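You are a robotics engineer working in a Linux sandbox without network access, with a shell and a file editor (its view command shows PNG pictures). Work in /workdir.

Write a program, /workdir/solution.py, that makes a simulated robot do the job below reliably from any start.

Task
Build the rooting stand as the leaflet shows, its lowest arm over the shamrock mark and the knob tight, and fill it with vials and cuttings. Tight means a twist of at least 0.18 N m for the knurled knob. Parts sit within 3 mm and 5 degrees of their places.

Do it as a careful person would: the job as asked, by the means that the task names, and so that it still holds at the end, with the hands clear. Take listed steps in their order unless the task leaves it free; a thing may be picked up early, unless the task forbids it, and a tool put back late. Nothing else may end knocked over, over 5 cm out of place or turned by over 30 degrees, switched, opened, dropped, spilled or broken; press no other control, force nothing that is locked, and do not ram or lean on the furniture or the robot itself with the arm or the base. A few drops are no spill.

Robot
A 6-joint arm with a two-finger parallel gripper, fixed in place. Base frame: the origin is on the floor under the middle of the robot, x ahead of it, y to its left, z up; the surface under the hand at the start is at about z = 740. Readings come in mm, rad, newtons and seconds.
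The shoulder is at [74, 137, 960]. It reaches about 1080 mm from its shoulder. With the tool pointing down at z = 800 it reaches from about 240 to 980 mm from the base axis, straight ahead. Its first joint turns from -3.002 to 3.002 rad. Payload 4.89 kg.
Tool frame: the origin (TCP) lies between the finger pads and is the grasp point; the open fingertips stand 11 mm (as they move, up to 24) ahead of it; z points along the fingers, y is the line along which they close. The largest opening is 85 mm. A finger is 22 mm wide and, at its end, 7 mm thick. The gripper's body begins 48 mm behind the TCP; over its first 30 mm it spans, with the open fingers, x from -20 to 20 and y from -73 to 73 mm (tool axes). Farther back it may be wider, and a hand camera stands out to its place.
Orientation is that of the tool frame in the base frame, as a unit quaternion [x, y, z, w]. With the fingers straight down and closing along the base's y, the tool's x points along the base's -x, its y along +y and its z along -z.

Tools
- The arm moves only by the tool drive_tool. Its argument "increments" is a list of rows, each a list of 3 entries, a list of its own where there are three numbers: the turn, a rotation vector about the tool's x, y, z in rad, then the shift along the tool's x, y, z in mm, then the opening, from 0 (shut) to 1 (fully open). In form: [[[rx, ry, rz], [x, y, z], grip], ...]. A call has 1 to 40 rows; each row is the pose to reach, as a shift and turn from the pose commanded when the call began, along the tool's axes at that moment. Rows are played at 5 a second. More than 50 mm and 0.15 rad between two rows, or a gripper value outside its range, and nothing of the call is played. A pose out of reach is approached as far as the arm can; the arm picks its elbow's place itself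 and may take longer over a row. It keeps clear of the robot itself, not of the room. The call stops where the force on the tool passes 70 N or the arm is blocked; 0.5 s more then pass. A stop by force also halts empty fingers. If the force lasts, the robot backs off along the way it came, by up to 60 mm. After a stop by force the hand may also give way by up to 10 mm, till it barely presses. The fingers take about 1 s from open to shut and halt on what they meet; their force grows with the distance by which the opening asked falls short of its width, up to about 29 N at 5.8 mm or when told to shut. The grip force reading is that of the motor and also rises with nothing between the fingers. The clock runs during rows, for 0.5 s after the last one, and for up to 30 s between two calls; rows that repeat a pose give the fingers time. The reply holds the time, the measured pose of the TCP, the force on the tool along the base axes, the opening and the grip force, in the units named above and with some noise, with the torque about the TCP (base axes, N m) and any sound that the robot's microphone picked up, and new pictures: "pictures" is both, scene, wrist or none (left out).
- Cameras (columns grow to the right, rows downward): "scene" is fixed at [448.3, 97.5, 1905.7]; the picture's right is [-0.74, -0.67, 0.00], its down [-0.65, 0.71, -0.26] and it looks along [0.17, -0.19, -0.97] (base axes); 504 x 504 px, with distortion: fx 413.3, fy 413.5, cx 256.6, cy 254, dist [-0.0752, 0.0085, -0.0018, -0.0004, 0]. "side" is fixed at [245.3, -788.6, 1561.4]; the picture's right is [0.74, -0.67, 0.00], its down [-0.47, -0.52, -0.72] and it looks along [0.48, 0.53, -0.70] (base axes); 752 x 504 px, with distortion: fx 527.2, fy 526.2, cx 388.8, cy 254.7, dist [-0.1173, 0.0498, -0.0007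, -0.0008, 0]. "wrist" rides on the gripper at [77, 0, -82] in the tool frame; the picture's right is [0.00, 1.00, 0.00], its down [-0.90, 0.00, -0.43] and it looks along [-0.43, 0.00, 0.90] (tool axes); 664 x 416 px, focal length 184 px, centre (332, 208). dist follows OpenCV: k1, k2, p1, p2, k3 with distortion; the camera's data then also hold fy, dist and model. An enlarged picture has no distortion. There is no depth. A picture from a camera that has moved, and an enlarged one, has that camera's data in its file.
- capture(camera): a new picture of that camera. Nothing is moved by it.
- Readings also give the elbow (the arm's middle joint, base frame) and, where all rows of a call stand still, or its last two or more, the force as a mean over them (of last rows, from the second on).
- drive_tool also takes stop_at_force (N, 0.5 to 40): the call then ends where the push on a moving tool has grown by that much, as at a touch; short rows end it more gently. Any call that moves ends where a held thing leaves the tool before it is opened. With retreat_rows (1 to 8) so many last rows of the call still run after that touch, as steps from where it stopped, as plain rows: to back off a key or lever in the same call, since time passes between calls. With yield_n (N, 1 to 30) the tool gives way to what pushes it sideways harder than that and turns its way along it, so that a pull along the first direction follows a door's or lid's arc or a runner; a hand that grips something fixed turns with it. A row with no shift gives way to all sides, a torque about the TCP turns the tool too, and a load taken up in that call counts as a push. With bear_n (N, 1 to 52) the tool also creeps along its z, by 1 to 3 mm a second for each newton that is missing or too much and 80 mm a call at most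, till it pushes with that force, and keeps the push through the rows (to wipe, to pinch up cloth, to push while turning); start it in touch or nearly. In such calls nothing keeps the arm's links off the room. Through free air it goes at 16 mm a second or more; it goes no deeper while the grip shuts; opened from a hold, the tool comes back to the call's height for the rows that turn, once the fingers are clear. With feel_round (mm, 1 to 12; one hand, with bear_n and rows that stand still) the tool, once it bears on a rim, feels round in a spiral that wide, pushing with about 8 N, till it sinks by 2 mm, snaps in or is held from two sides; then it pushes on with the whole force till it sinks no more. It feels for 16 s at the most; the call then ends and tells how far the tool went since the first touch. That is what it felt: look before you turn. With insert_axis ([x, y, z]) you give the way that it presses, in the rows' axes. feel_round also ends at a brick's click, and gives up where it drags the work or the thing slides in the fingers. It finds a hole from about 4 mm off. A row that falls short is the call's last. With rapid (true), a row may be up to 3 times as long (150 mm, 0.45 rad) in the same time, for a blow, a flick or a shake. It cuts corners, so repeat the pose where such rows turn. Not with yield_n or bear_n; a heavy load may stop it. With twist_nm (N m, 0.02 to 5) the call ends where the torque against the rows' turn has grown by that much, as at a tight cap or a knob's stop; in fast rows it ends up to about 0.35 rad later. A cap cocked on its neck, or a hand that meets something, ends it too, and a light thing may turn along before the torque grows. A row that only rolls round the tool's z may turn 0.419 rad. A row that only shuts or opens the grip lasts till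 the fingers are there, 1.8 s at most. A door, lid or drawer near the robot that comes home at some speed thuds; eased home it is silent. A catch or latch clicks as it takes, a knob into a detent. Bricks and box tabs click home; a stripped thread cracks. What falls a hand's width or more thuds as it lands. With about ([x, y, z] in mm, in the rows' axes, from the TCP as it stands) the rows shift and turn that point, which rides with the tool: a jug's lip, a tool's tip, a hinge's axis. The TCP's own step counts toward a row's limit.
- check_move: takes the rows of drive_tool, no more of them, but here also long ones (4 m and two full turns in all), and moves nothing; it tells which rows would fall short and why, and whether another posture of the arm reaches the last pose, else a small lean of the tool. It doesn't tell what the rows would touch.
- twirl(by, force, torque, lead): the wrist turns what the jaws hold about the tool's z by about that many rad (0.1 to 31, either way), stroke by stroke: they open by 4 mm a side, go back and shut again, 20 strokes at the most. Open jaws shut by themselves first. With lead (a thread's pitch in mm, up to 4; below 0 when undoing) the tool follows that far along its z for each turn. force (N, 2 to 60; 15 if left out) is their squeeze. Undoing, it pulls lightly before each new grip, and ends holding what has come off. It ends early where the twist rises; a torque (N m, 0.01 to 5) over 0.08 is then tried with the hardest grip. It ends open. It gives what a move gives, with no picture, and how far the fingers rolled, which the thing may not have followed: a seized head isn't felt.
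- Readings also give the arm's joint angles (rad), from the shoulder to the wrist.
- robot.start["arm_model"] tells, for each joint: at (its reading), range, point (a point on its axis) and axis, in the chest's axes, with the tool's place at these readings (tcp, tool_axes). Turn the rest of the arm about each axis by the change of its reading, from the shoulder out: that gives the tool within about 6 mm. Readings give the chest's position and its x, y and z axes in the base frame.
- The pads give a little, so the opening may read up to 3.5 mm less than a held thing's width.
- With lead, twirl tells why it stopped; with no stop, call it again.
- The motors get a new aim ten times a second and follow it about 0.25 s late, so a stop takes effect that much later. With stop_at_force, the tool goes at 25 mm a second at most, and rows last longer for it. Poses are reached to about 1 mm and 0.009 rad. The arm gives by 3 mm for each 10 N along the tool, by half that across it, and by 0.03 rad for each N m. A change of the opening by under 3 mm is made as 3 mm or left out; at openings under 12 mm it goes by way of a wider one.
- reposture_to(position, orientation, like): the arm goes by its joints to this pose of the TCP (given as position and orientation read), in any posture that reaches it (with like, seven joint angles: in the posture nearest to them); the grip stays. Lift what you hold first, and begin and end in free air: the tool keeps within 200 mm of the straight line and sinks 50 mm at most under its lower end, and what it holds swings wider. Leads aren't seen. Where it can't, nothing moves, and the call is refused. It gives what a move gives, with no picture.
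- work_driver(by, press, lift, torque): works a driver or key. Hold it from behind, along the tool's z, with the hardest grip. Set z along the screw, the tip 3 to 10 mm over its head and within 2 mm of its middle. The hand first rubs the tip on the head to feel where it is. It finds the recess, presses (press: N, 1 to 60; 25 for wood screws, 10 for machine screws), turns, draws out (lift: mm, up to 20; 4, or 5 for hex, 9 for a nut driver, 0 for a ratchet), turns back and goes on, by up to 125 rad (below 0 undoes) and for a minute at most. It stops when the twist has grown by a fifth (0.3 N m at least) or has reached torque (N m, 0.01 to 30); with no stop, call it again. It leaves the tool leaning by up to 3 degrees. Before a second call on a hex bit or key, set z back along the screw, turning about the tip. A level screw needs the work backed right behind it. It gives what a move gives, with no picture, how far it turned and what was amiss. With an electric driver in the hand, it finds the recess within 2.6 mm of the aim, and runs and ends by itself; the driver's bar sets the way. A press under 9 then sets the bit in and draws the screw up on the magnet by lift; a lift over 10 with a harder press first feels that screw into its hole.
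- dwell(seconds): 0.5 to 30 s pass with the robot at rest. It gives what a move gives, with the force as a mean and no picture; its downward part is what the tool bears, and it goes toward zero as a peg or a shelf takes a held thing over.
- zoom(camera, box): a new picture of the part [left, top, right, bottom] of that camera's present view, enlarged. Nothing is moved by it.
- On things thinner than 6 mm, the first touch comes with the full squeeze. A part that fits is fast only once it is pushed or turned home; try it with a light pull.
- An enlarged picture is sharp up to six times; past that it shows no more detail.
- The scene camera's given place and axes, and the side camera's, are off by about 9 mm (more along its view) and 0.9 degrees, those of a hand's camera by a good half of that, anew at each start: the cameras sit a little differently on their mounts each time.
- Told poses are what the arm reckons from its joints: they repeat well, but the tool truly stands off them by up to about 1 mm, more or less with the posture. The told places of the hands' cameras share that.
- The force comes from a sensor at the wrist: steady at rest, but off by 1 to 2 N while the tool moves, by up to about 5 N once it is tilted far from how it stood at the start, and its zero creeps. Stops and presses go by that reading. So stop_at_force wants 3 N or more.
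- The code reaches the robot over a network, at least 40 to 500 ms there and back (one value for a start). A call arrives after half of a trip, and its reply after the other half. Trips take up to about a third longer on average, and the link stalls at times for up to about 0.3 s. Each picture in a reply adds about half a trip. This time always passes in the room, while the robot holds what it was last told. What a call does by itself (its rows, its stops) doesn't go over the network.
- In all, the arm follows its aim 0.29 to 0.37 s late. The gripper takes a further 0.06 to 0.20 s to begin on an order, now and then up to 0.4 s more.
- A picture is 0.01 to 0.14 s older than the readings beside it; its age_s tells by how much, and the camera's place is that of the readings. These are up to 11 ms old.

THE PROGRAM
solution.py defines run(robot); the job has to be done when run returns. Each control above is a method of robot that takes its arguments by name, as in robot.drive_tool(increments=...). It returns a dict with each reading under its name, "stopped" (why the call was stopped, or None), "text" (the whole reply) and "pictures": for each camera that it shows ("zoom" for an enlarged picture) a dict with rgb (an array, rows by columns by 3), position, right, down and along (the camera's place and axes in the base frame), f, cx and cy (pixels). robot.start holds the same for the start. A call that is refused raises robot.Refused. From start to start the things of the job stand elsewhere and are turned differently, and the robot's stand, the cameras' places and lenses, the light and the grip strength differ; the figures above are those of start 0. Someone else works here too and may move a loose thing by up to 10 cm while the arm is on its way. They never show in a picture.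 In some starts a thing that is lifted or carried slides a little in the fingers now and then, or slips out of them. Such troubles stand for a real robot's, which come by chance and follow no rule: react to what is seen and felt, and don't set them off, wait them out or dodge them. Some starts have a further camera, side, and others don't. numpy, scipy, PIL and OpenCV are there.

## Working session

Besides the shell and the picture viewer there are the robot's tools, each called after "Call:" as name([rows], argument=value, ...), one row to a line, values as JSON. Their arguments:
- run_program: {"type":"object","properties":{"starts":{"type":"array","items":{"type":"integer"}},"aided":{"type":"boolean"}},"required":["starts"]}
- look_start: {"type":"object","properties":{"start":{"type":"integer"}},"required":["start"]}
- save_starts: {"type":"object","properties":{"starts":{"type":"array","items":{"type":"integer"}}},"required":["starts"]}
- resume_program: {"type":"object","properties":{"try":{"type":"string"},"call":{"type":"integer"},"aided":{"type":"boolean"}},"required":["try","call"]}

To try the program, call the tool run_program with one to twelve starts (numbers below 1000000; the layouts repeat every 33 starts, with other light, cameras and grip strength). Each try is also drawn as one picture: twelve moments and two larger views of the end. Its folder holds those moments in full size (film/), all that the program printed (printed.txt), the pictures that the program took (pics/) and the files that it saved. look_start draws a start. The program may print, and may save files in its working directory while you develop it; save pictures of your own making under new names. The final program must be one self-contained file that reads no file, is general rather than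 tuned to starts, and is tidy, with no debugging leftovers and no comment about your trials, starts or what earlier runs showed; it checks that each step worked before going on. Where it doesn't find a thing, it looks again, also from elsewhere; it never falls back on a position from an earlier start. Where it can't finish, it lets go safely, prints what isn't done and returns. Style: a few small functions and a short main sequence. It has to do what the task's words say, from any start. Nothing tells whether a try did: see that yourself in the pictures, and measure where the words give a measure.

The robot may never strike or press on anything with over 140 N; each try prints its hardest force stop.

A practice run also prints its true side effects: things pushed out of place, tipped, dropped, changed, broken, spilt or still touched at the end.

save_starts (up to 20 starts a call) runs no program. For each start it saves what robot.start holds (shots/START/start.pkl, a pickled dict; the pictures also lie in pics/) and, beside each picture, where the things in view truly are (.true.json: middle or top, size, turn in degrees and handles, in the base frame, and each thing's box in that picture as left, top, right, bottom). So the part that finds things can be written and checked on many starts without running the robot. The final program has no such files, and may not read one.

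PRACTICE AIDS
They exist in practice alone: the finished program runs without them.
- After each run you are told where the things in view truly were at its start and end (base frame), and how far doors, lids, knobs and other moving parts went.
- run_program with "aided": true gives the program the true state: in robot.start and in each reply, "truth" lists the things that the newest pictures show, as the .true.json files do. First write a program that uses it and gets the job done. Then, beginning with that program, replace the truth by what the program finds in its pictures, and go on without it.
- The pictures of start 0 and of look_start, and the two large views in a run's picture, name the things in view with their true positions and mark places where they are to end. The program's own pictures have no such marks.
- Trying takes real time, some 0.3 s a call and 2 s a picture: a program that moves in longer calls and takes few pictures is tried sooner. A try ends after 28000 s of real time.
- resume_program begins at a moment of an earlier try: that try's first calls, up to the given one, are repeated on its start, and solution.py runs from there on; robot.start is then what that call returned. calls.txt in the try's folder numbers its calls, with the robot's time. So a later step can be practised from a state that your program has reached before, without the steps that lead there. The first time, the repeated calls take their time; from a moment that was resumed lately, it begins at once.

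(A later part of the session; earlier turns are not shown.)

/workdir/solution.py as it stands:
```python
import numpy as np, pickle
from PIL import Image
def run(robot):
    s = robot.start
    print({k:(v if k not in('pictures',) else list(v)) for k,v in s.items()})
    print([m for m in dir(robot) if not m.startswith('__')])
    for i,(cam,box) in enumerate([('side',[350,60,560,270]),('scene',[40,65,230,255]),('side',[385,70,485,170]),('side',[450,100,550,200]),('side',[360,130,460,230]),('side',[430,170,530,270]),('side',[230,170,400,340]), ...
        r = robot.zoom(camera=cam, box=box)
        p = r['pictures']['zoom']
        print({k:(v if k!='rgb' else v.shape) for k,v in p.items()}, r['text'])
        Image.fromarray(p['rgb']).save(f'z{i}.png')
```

View /workdir/pics/m_scene_0.png

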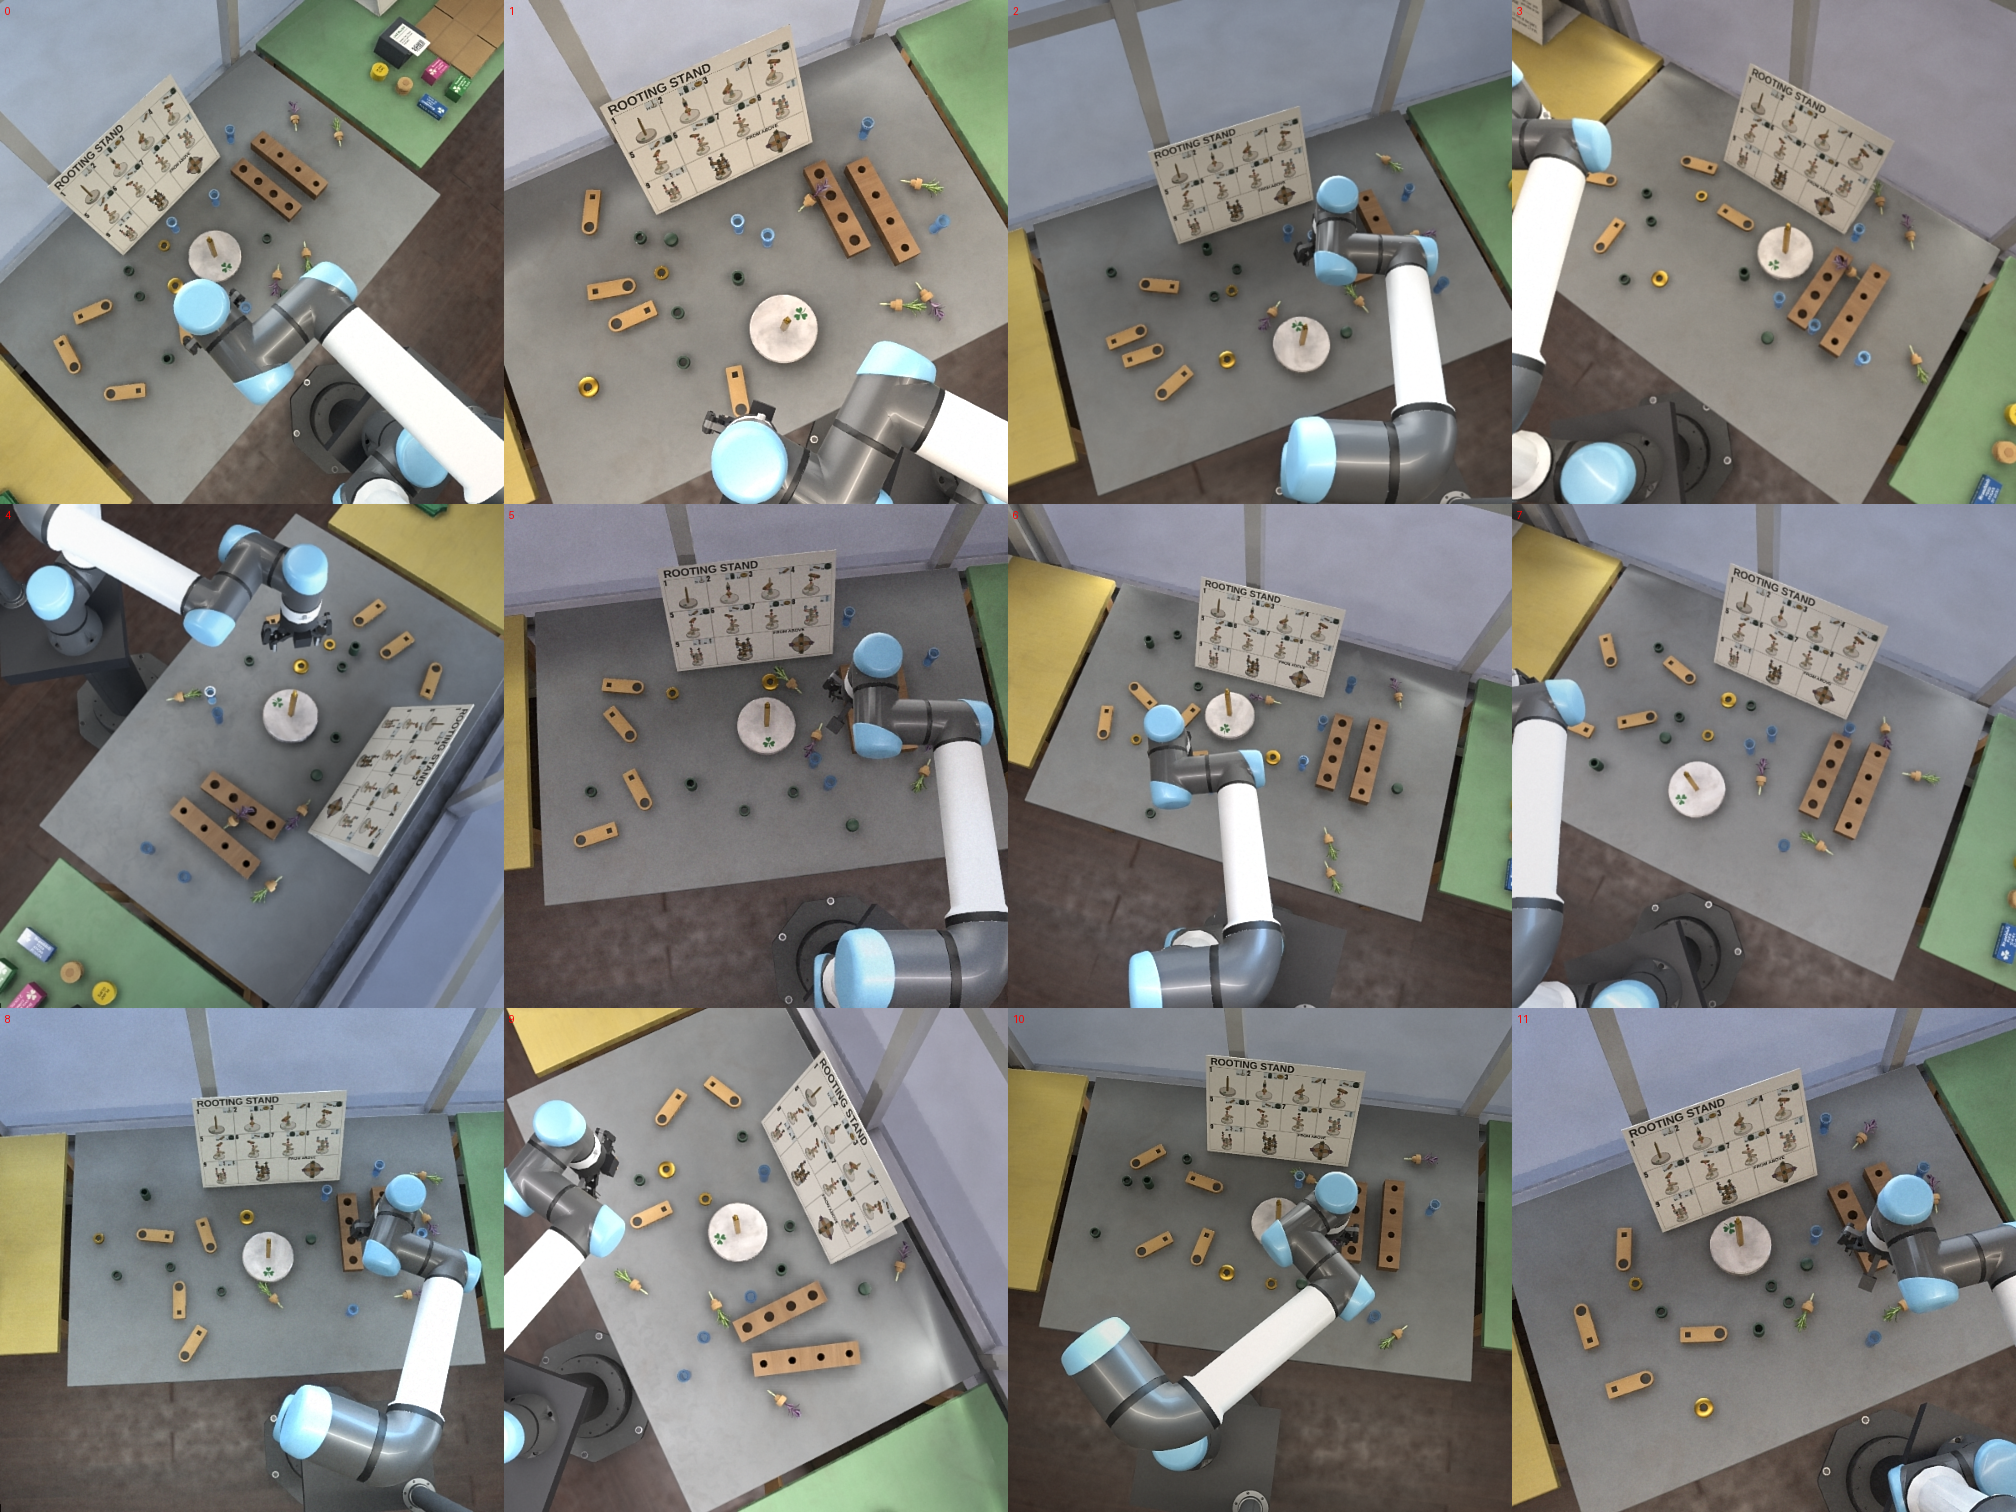

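View /workdir/pics/m_side_0.png

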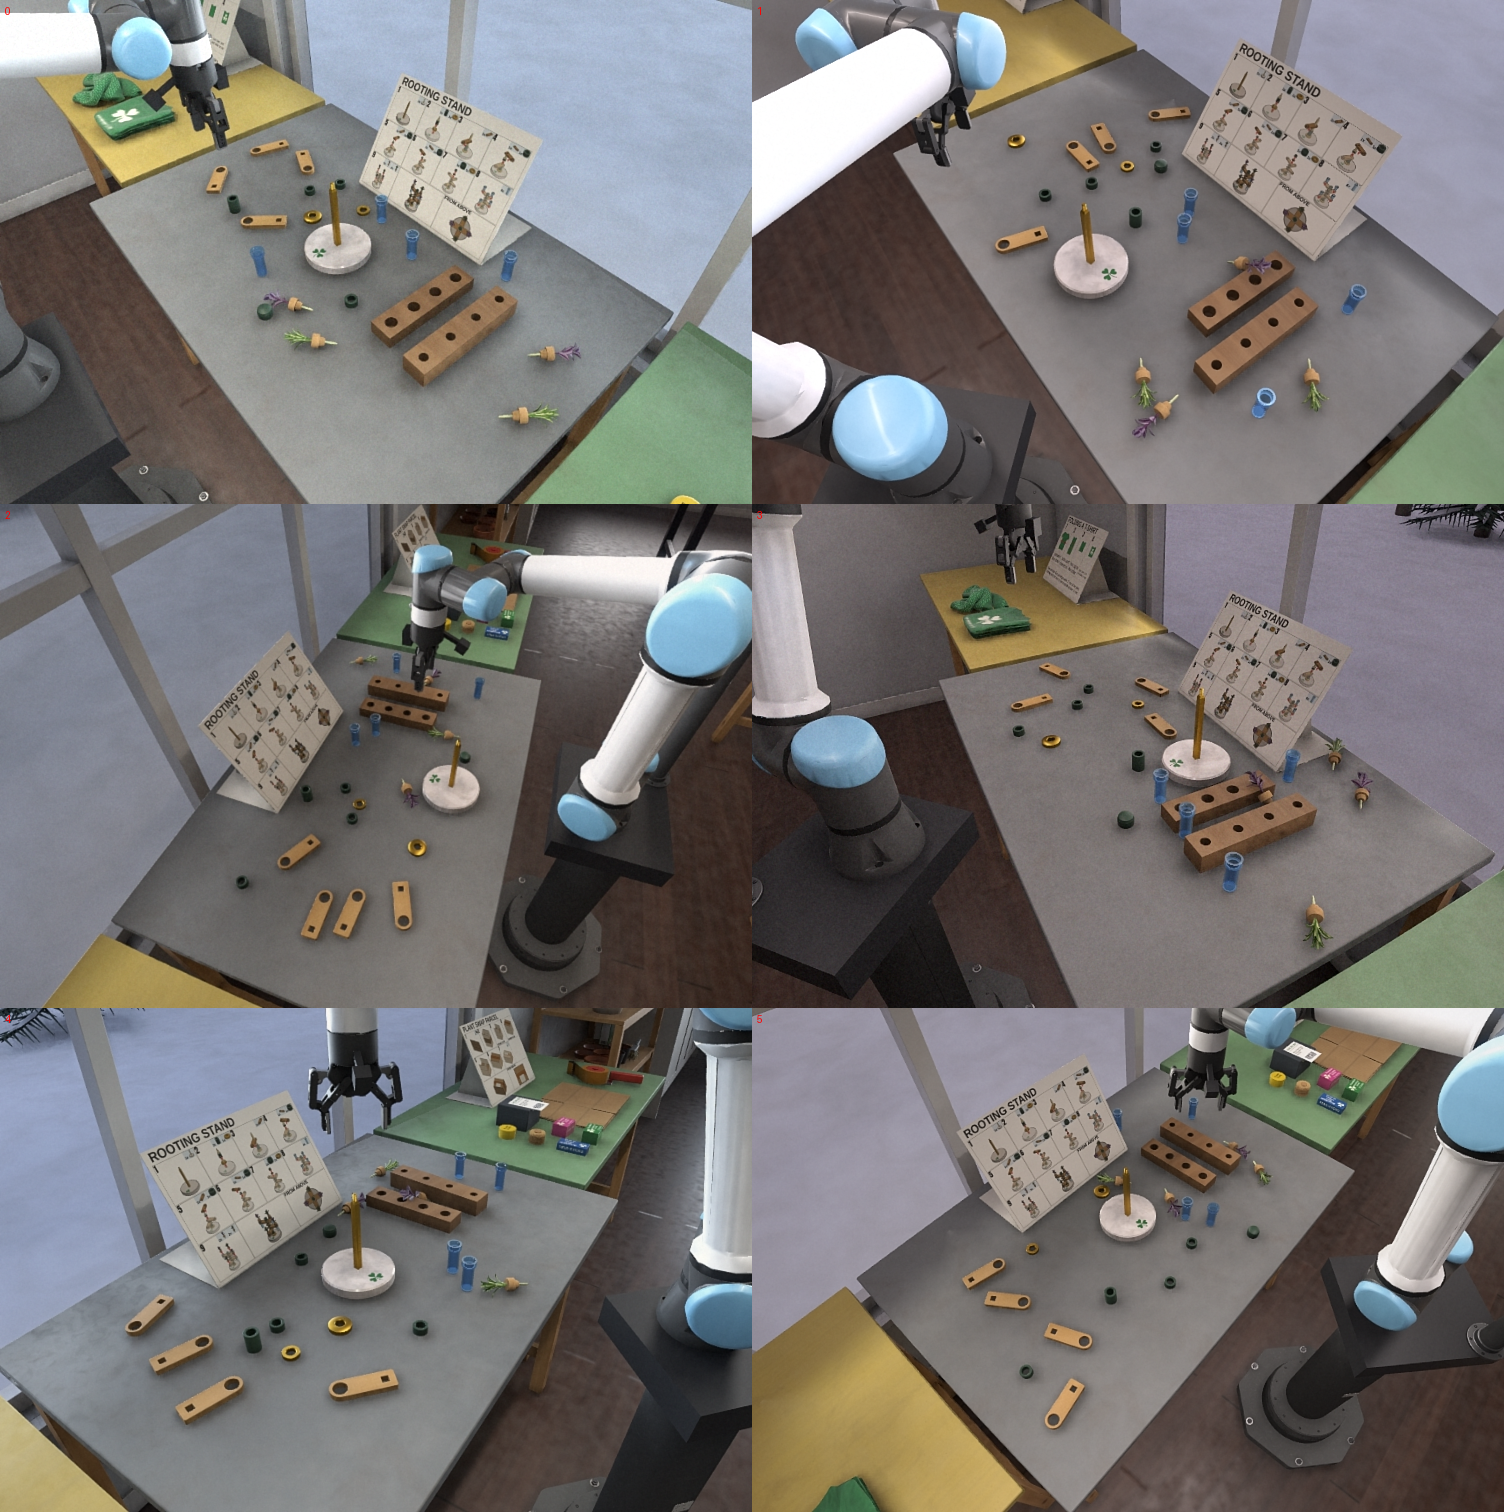

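View /workdir/pics/m_wrist_0.png

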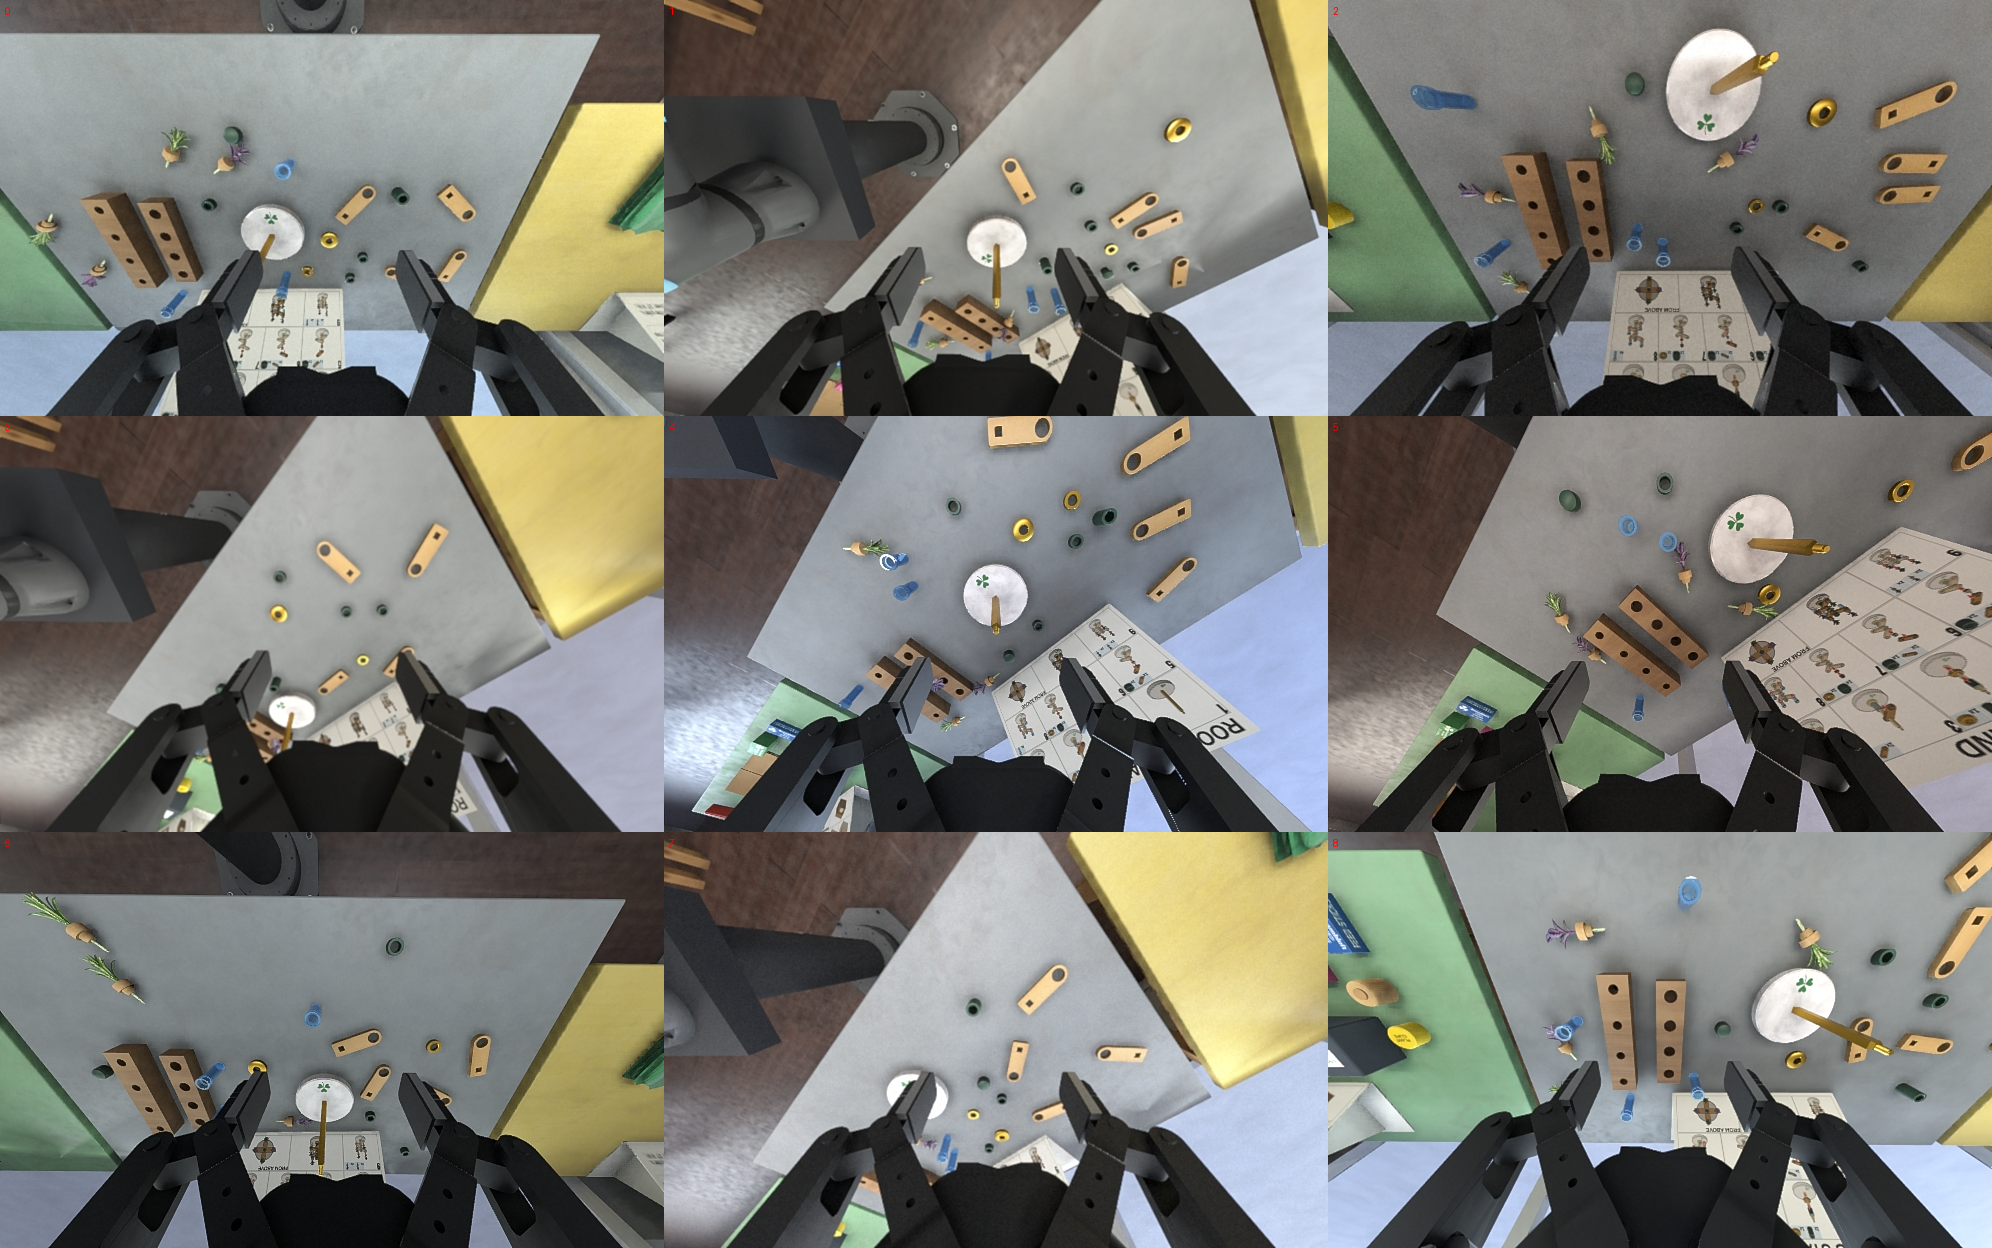

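View /workdir/pics/m_side_6.png

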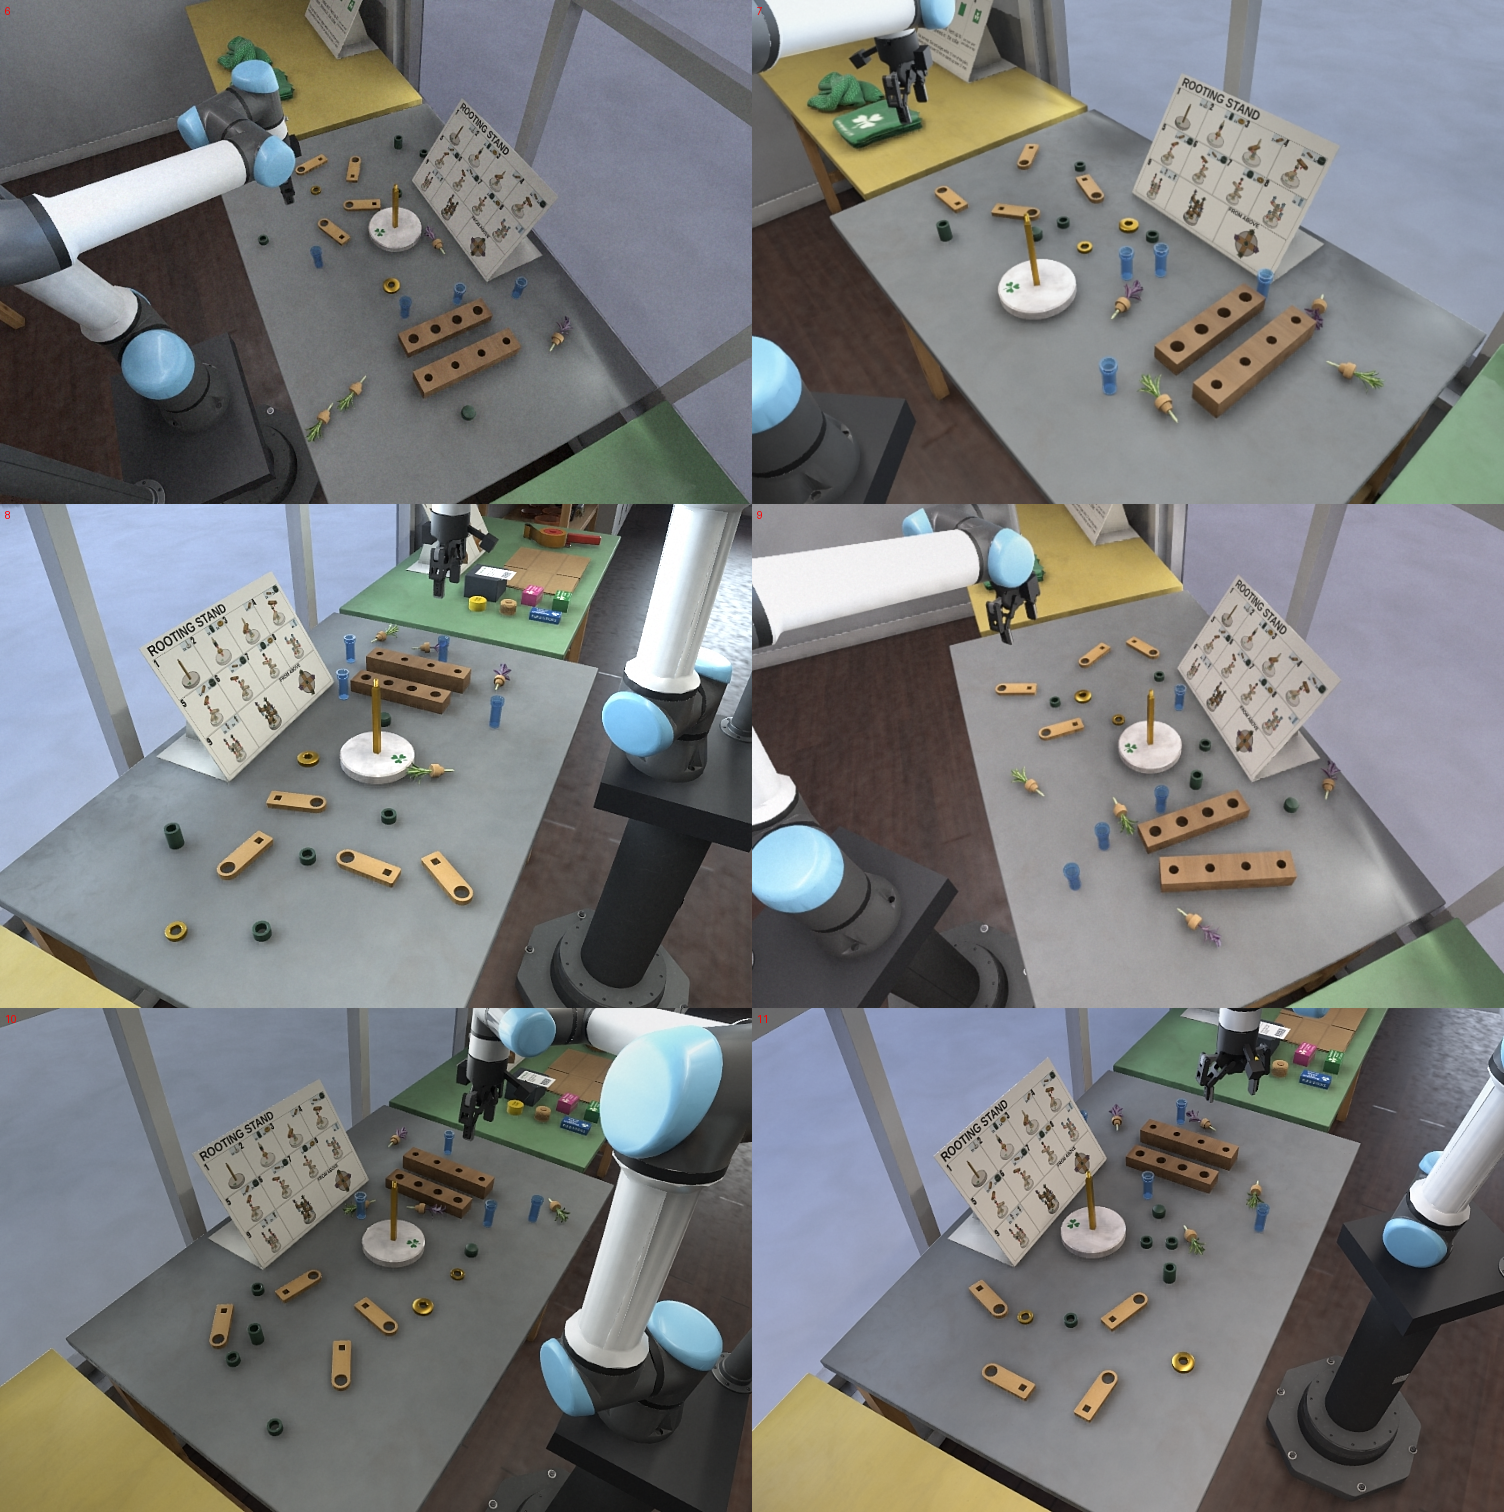

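View /workdir/pics/m_side_12.png

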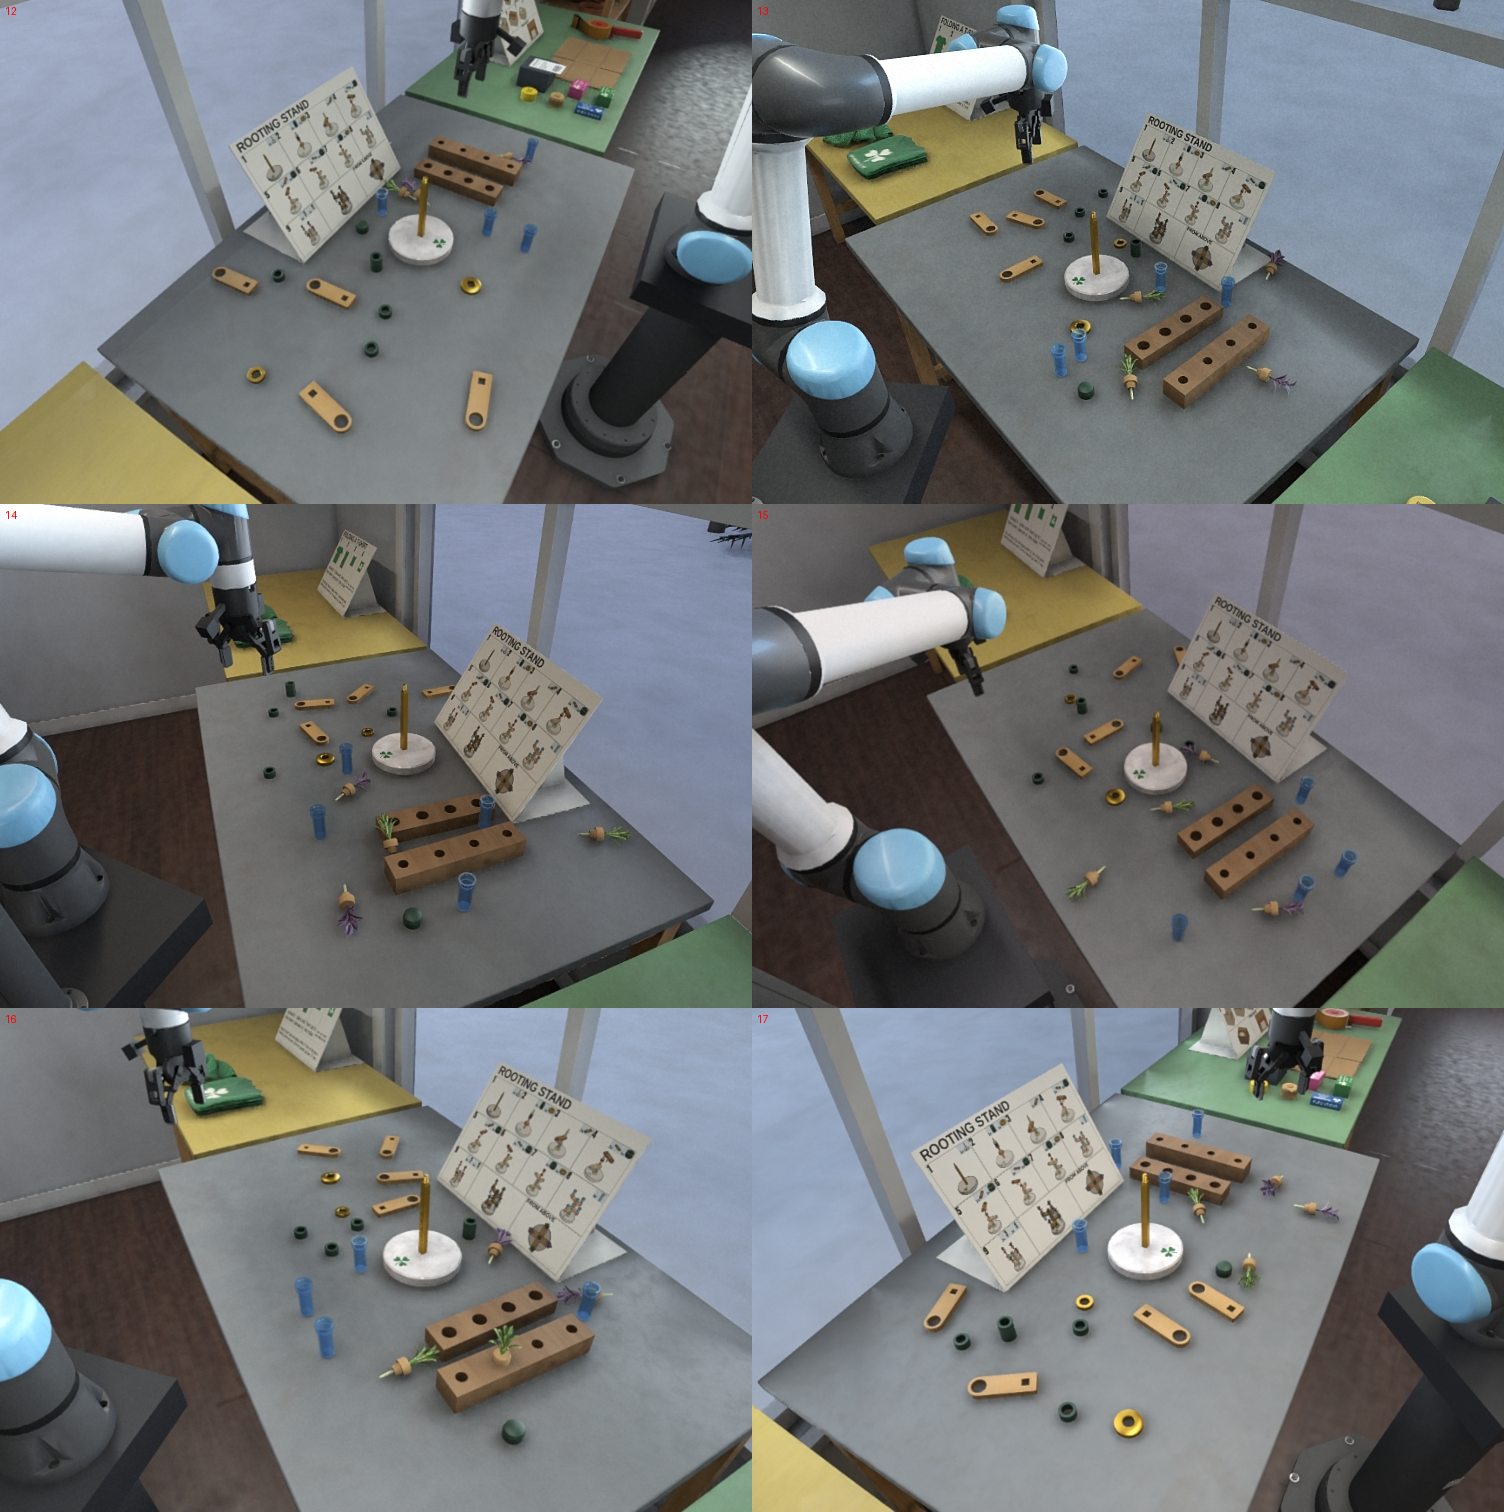

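```bash
cd /workdir; python3 - <<'EOF'
import json, numpy as np, glob, collections
names=collections.Counter()
for i in range(20):
    T={}
    for c in ['scene','side','wrist']:
        for t in json.load(open(f'shots/{i}/pics/000_{c}.true.json'))['things']:
            T[(t['name'],tuple(t['centre']))]=t
    print(i,len(T), [(t['name'][:6],[int(v) for v in t['centre']],t['tilt'],int(t['yaw'])) for t in T.values() if t['tilt']>3 or 'marble' in t['name']], 'rmax',max(int(np.hypot(*t['centre'][:2])) for t in T.values()), min(int(np.hypot(*t['centre'][:2])) for t in T.values()))
    for t in T.values(): names[(t['name'],tuple(t['size']),tuple(k for k in t if k not in ('name','centre','size','yaw','tilt','foot_top_z','box')))]+=1
for k,v in sorted(names.items()): print(k,v)
EOF
```

```text
0 16 [('marble', [727, -58, 838], 0, -95), ('spider', [715, -609, 753], 84, -135), ('purple', [552, -123, 754], 82, 36)] rmax 939 558
1 16 [('marble', [199, 443, 838], 0, 59), ('spider', [338, 206, 754], 79, 149), ('purple', [508, 477, 770], 56, -124)] rmax 1009 395
2 16 [('marble', [428, 19, 838], 0, 81), ('spider', [864, -446, 753], 84, 113), ('purple', [533, 70, 753], 85, 41)] rmax 972 428
3 16 [('marble', [503, 463, 838], 0, -49), ('spider', [800, 584, 753], 82, -9), ('purple', [658, 384, 770], 55, 48)] rmax 990 471
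4 16 [('marble', [388, 552, 838], 0, -54), ('spider', [282, 273, 757], 82, 16), ('purple', [644, 362, 770], 58, -135)] rmax 1025 392
5 16 [('marble', [357, 612, 838], 0, -45), ('spider', [489, 643, 755], 77, -6), ('purple', [405, 490, 757], 87, -69)] rmax 1000 511
6 16 [('marble', [675, 276, 838], 0, -89), ('spider', [293, -148, 754], 79, 108), ('purple', [759, 188, 757], 87, -170)] rmax 1044 328
7 16 [('marble', [310, 432, 838], 0, -74), ('spider', [890, 257, 753], 84, -126), ('purple', [484, 408, 757], 87, 160)] rmax 945 517
8 16 [('marble', [592, 187, 838], 0, -91), ('spider', [477, 186, 754], 79, -70), ('purple', [674, -298, 753], 85, 118)] rmax 976 416
9 16 [('marble', [376, 613, 838], 0, -49), ('spider', [164, 404, 757], 86, -120), ('purple', [623, 248, 757], 87, 78)] rmax 983 436
10 16 [('marble', [673, -147, 838], 0, -74), ('spider', [390, -498, 753], 84, 42), ('purple', [925, -543, 757], 87, 11)] rmax 1072 513
11 16 [('marble', [352, 667, 838], 0, 147), ('spider', [260, 460, 756], 82, -88), ('purple', [670, 270, 753], 85, -58)] rmax 957 385
12 16 [('marble', [635, 230, 838], 0, -90), ('spider', [764, 105, 753], 84, -99), ('purple', [567, -189, 756], 83, 89)] rmax 1077 432
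13 16 [('marble', [388, 520, 838], 0, -51), ('spider', [490, 215, 753], 83, 5), ('purple', [804, 587, 757], 85, 172)] rmax 995 420
14 16 [('marble', [735, -323, 838], 0, -126), ('spider', [435, -418, 773], 53, 62), ('purple', [277, -413, 757], 87, -50)] rmax 1126 497
15 16 [('marble', [617, 104, 838], 0, -88), ('spider', [326, -61, 753], 84, 99), ('purple', [732, 75, 756], 82, 29)] rmax 1041 331
16 16 [('marble', [421, 553, 838], 0, -40), ('spider', [464, 291, 753], 84, -51), ('purple', [731, 530, 757], 87, -63)] rmax 1005 445
17 16 [('marble', [437, 496, 838], 0, -38), ('spider', [537, 341, 756], 82, 85), ('purple', [454, 94, 757], 87, -33)] rmax 980 463
18 16 [('marble', [515, 567, 838], 0, 44), ('spider', [693, 121, 754], 79, 61), ('purple', [686, 521, 753], 85, -125)] rmax 1008 520
19 16 [('marble', [662, -449, 838], 0, 3), ('spider', [431, -468, 753], 84, 145), ('purple', [217, -491, 757], 87, -22)] rmax 1066 536
('blue vial', (30.0, 29.0, 72.0), ()) 60
('foot collar', (44.0, 44.0, 12.0), ()) 20
('long sleeve', (28.0, 28.0, 40.0), ()) 20
('marble foot', (150.0, 150.0, 196.0), ()) 20
('oak arm', (111.0, 36.0, 12.0), ()) 80
('purple cutting', (49.0, 42.0, 102.0), ()) 20
('spacer ring', (28.0, 28.0, 16.0), ()) 60
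('spider plantlet', (45.0, 48.0, 103.0), ()) 20
('top washer', (32.0, 32.0, 9.0), ()) 20
```

```bash
mkdir -p /workdir/dev; cd /workdir; cat > dev/lib0.py <<'EOF'
import numpy as np, pickle, cv2
from PIL import Image
from scipy.spatial.transform import Rotation as Rot
def down(yaw):
    c,s=np.cos(yaw),np.sin(yaw)
    return np.array([[c,s,0],[s,-c,0],[0,0,-1.]])
class Arm:
    def __init__(s,robot):
        s.r=robot; s.last=robot.start
        s.p=np.array(robot.start['position'],float); s.R=Rot.from_quat(robot.start['orientation']).as_matrix(); s.g=min(1,robot.start['width']/85)
    def rows(s,p,R,g,step=45,ang=0.14):
        d=s.R.T@(np.array(p)-s.p); w=Rot.from_matrix(s.R.T@R).as_rotvec()
        n=int(max(1,np.ceil(np.linalg.norm(d)/step),np.ceil(np.linalg.norm(w)/ang)))
        return [[(w*k/n).tolist(),(d*k/n).tolist(),g] for k in range(1,n+1)]
    def go(s,p=None,R=None,g=None,step=45,hold=1,**kw):
        p=s.p if p is None else np.array(p,float); R=s.R if R is None else R; g=s.g if g is None else g
        rows=s.rows(p,R,g,step); rows+= [rows[-1]]*hold
        r=s.r.drive_tool(increments=rows,**kw); s.last=r
        s.p,s.R,s.g=p,R,g
        if r['stopped']:
            s.p=np.array(r['position'],float); s.R=Rot.from_quat(r['orientation']).as_matrix()
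        print('go',np.round(p,1),'->',r['position'],r['orientation'],'F',r['force'],'w',r['width'],r['finger_force'],r['stopped'],'t',r['clock'])
        return r
    def zoom(s,name,box,cam='wrist'):
        r=s.r.zoom(camera=cam,box=[int(b) for b in box]); p=r['pictures']['zoom']
        Image.fromarray(p['rgb']).save(name+'.png'); pickle.dump(p,open(name+'.pkl','wb')); return p
    def cap(s,name,cam='wrist'):
        r=s.r.capture(camera=cam); p=r['pictures'][cam]
        Image.fromarray(p['rgb']).save(name+'.png'); pickle.dump(p,open(name+'.pkl','wb')); return p
def proj(p,X):
    d=np.array(X,float)-p['position']
    return np.array([p['cx']+p['f']*(d@p['right'])/(d@p['along']),p['cy']+p['f']*(d@p['down'])/(d@p['along'])])
EOF
cat dev/lib0.py > solution.py; cat >> solution.py <<'EOF'
def run(robot):
    a=Arm(robot)
    a.go([600,-50,1100],down(np.pi))
    R=Rot.from_euler('y',-25,degrees=True).as_matrix()@down(np.pi)
    r=a.go([760,-50,1070],Rot.from_euler('y',-5,degrees=True).as_matrix()@down(np.pi))
    print(r['text'])
    r=a.go([800,-50,1040],Rot.from_euler('y',-25,degrees=True).as_matrix()@down(np.pi))
    a.cap('w0')
    print(robot.check_move(increments=[[[0,0,0],[0,0,600],1]]))
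EOF
```

```text
(no output)
```

Call:
run_program(starts=[0])

```text
start 0: the program ran to its end; ended at 7 s after 5 calls; force stops 0; side effects: none; picture: runs/003_start0/film.png
truly, at the start (base frame, mm): marble foot middle [727.0, -58.0, 838.0], turned -95.0 degrees; foot collar middle [753.0, 79.0, 746.0], turned -26.0 degrees; long sleeve middle [625.0, 235.0, 760.0], turned -159.0 degrees; oak arm middle [652.0, 379.0, 746.0], turned 49.0 degrees; spacer ring middle [653.0, -199.0, 748.0], turned -139.0 degrees; oak arm middle [651.0, 142.0, 746.0], turned 140.0 degrees; spacer ring middle [883.0, 138.0, 748.0], turned -52.0 degrees; oak arm middle [874.0, 286.0, 746.0], turned -114.0 degrees; spacer ring middle [808.0, 169.0, 748.0], turned 92.0 degrees; oak arm middle [837.0, 417.0, 746.0], turned 165.0 degrees; top washer middle [861.0, 16.0, 744.0], turned -156.0 degrees; blue vial middle [871.0, -42.0, 776.0], turned 21.0 degrees; spider plantlet middle [715.0, -609.0, 753.0], turned -135.0 degrees; blue vial middle [558.0, -3.0, 776.0], turned -165.0 degrees; purple cutting middle [552.0, -123.0, 754.0], turned 36.0 degrees; blue vial middle [840.0, -181.0, 776.0], turned -146.0 degrees
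truly, at the end (base frame, mm): marble foot middle [727.0, -58.0, 838.0], turned -95.0 degrees; foot collar middle [753.0, 79.0, 746.0], turned -26.0 degrees; long sleeve middle [625.0, 235.0, 760.0], turned -159.0 degrees; oak arm middle [652.0, 379.0, 746.0], turned 49.0 degrees; spacer ring middle [653.0, -199.0, 748.0], turned -139.0 degrees; oak arm middle [651.0, 142.0, 746.0], turned 140.0 degrees; spacer ring middle [883.0, 138.0, 748.0], turned -52.0 degrees; oak arm middle [874.0, 286.0, 746.0], turned -114.0 degrees; spacer ring middle [808.0, 169.0, 748.0], turned 92.0 degrees; oak arm middle [837.0, 417.0, 746.0], turned 165.0 degrees; top washer middle [861.0, 16.0, 744.0], turned -156.0 degrees; blue vial middle [871.0, -42.0, 776.0], turned 21.0 degrees; spider plantlet middle [715.0, -609.0, 753.0], turned -135.0 degrees; blue vial middle [558.0, -3.0, 776.0], turned -165.0 degrees; purple cutting middle [552.0, -123.0, 754.0], turned 36.0 degrees; blue vial middle [840.0, -181.0, 776.0], turned -146.0 degrees
go [ 600.  -50. 1100.] -> [600.4, -50.3, 1100.0] [-0.001, 1.0, -0.001, 0.0] F [-0.2, -0.3, 0.4] w 85.1 0.1 None t 1.9
go [ 760.  -50. 1070.] -> [759.9, -49.5, 1069.4] [-0.001, 0.999, -0.001, 0.043] F [-0.7, 0.1, 0.3] w 85.1 0.0 None t 3.9
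clock: 3.9
position: [759.9, -49.5, 1069.4]
orientation: [-0.001, 0.999, -0.001, 0.043]
force: [-0.7, 0.1, 0.3]
wrist_torque: [-0.04, -0.1, 0.01]
width: 85.1
finger_force: 0.0
joint angles: [-0.271, 0.433, 0.0, 1.248, 1.765, 1.55, -0.271]
elbow: [234.0, -41.0, 1346.0]
joints allow a turn about the tool's z of: [3.316, -2.793]
chest position: [0.1, -0.1, 960.1]
chest axes: [[1.0, 0.0, 0.0], [0.0, 1.0, 0.0], [0.0, 0.0, 1.0]]
go [ 800.  -50. 1040.] -> [799.8, -49.9, 1040.1] [-0.001, 0.976, 0.0, 0.217] F [-0.7, -0.9, -0.3] w 85.1 0.0 None t 5.7
{'stopped': None, 'text': 'would fall short: row 1 (row 1: joint 3 at its end (1 is at the shoulder); short by 34.0 mm and 0.0 rad; no clear posture reaches the last pose from here)', 'would fall short': 'row 1 (row 1: joint 3 at its end (1 is at the shoulder); short by 34.0 mm and 0.0 rad; no clear posture reaches the last pose from here)', 'pictures': {}}
```

View /workdir/runs/003_start0/w0.png

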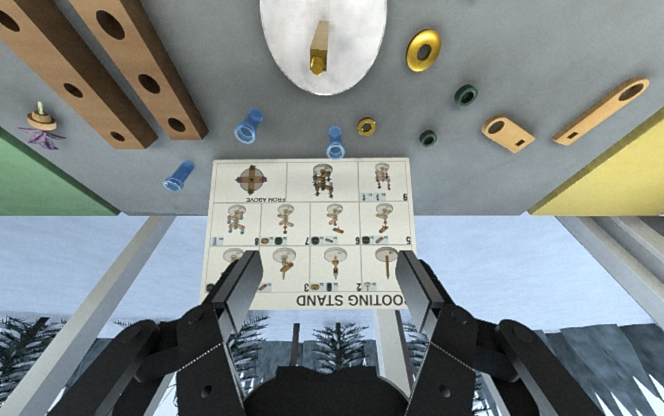

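```bash
cd /workdir; cat dev/lib0.py > solution.py; cat >> solution.py <<'EOF'
def run(robot):
    a=Arm(robot)
    a.go([600,-50,1100],down(np.pi))
    a.go([800,-50,1060],Rot.from_euler('y',-25,degrees=True).as_matrix()@down(np.pi))
    k=0
    for y in (50,-150):
        a.go([920,y,1010],Rot.from_euler('y',-40,degrees=True).as_matrix()@down(np.pi))
        p=a.cap(f'w{k}'); k+=1
        for row in range(3):
            for dy in (50,-50):
                t=(2.5-row)/3*0.88
                u,v=proj(p,[937+103*t,y+dy,740+275*t])
                a.zoom(f'p{row}_{y+dy}',[u-72,v-45,u+72,v+45])
EOF
```

```text
(no output)
```

Call:
run_program(starts=[0])

```text
start 0: the program ran to its end; ended at 18 s after 18 calls; force stops 0; side effects: none; picture: runs/004_start0/film.png
truly, at the start (base frame, mm): marble foot middle [727.0, -58.0, 838.0], turned -95.0 degrees; foot collar middle [753.0, 79.0, 746.0], turned -26.0 degrees; long sleeve middle [625.0, 235.0, 760.0], turned -159.0 degrees; oak arm middle [652.0, 379.0, 746.0], turned 49.0 degrees; spacer ring middle [653.0, -199.0, 748.0], turned -139.0 degrees; oak arm middle [651.0, 142.0, 746.0], turned 140.0 degrees; spacer ring middle [883.0, 138.0, 748.0], turned -52.0 degrees; oak arm middle [874.0, 286.0, 746.0], turned -114.0 degrees; spacer ring middle [808.0, 169.0, 748.0], turned 92.0 degrees; oak arm middle [837.0, 417.0, 746.0], turned 165.0 degrees; top washer middle [861.0, 16.0, 744.0], turned -156.0 degrees; blue vial middle [871.0, -42.0, 776.0], turned 21.0 degrees; spider plantlet middle [715.0, -609.0, 753.0], turned -135.0 degrees; blue vial middle [558.0, -3.0, 776.0], turned -165.0 degrees; purple cutting middle [552.0, -123.0, 754.0], turned 36.0 degrees; blue vial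 middle [840.0, -181.0, 776.0], turned -146.0 degrees
truly, at the end (base frame, mm): marble foot middle [727.0, -58.0, 838.0], turned -95.0 degrees; foot collar middle [753.0, 79.0, 746.0], turned -26.0 degrees; long sleeve middle [625.0, 235.0, 760.0], turned -159.0 degrees; oak arm middle [652.0, 379.0, 746.0], turned 49.0 degrees; spacer ring middle [653.0, -199.0, 748.0], turned -139.0 degrees; oak arm middle [651.0, 142.0, 746.0], turned 140.0 degrees; spacer ring middle [883.0, 138.0, 748.0], turned -52.0 degrees; oak arm middle [874.0, 286.0, 746.0], turned -114.0 degrees; spacer ring middle [808.0, 169.0, 748.0], turned 92.0 degrees; oak arm middle [837.0, 417.0, 746.0], turned 165.0 degrees; top washer middle [861.0, 16.0, 744.0], turned -156.0 degrees; blue vial middle [871.0, -42.0, 776.0], turned 21.0 degrees; spider plantlet middle [715.0, -609.0, 753.0], turned -135.0 degrees; blue vial middle [558.0, -3.0, 776.0], turned -165.0 degrees; purple cutting middle [552.0, -123.0, 754.0], turned 36.0 degrees; blue vial middle [840.0, -181.0, 776.0], turned -146.0 degrees
go [ 600.  -50. 1100.] -> [599.6, -50.5, 1099.7] [-0.001, 1.0, -0.001, 0.0] F [-0.2, -0.5, 0.2] w 85.1 0.1 None t 1.9
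go [ 800.  -50. 1060.] -> [799.3, -50.0, 1059.2] [-0.001, 0.976, -0.001, 0.216] F [-0.5, -0.9, -0.3] w 85.1 0.0 None t 4.0
go [ 920.   50. 1010.] -> [919.7, 49.8, 1009.4] [0.001, 0.94, 0.002, 0.341] F [-1.0, -1.5, -0.2] w 85.1 0.0 None t 6.0
go [ 920. -150. 1010.] -> [919.8, -150.6, 1009.8] [0.001, 0.94, 0.002, 0.342] F [-0.6, 0.0, -1.4] w 85.1 0.0 None t 13.0
```

```bash
cd /workdir/runs/004_start0; python3 - <<'EOF'
from PIL import Image
for row in range(3):
    M=Image.new('RGB',(1328,832))
    for k,y in enumerate((100,0,-100,-200)):
        M.paste(Image.open(f'p{row}_{y}.png').rotate(180),((k%2)*664,(k//2)*416))
    M.save(f'../../pics/leaf{row}.png')
EOF
```

```text
(no output)
```

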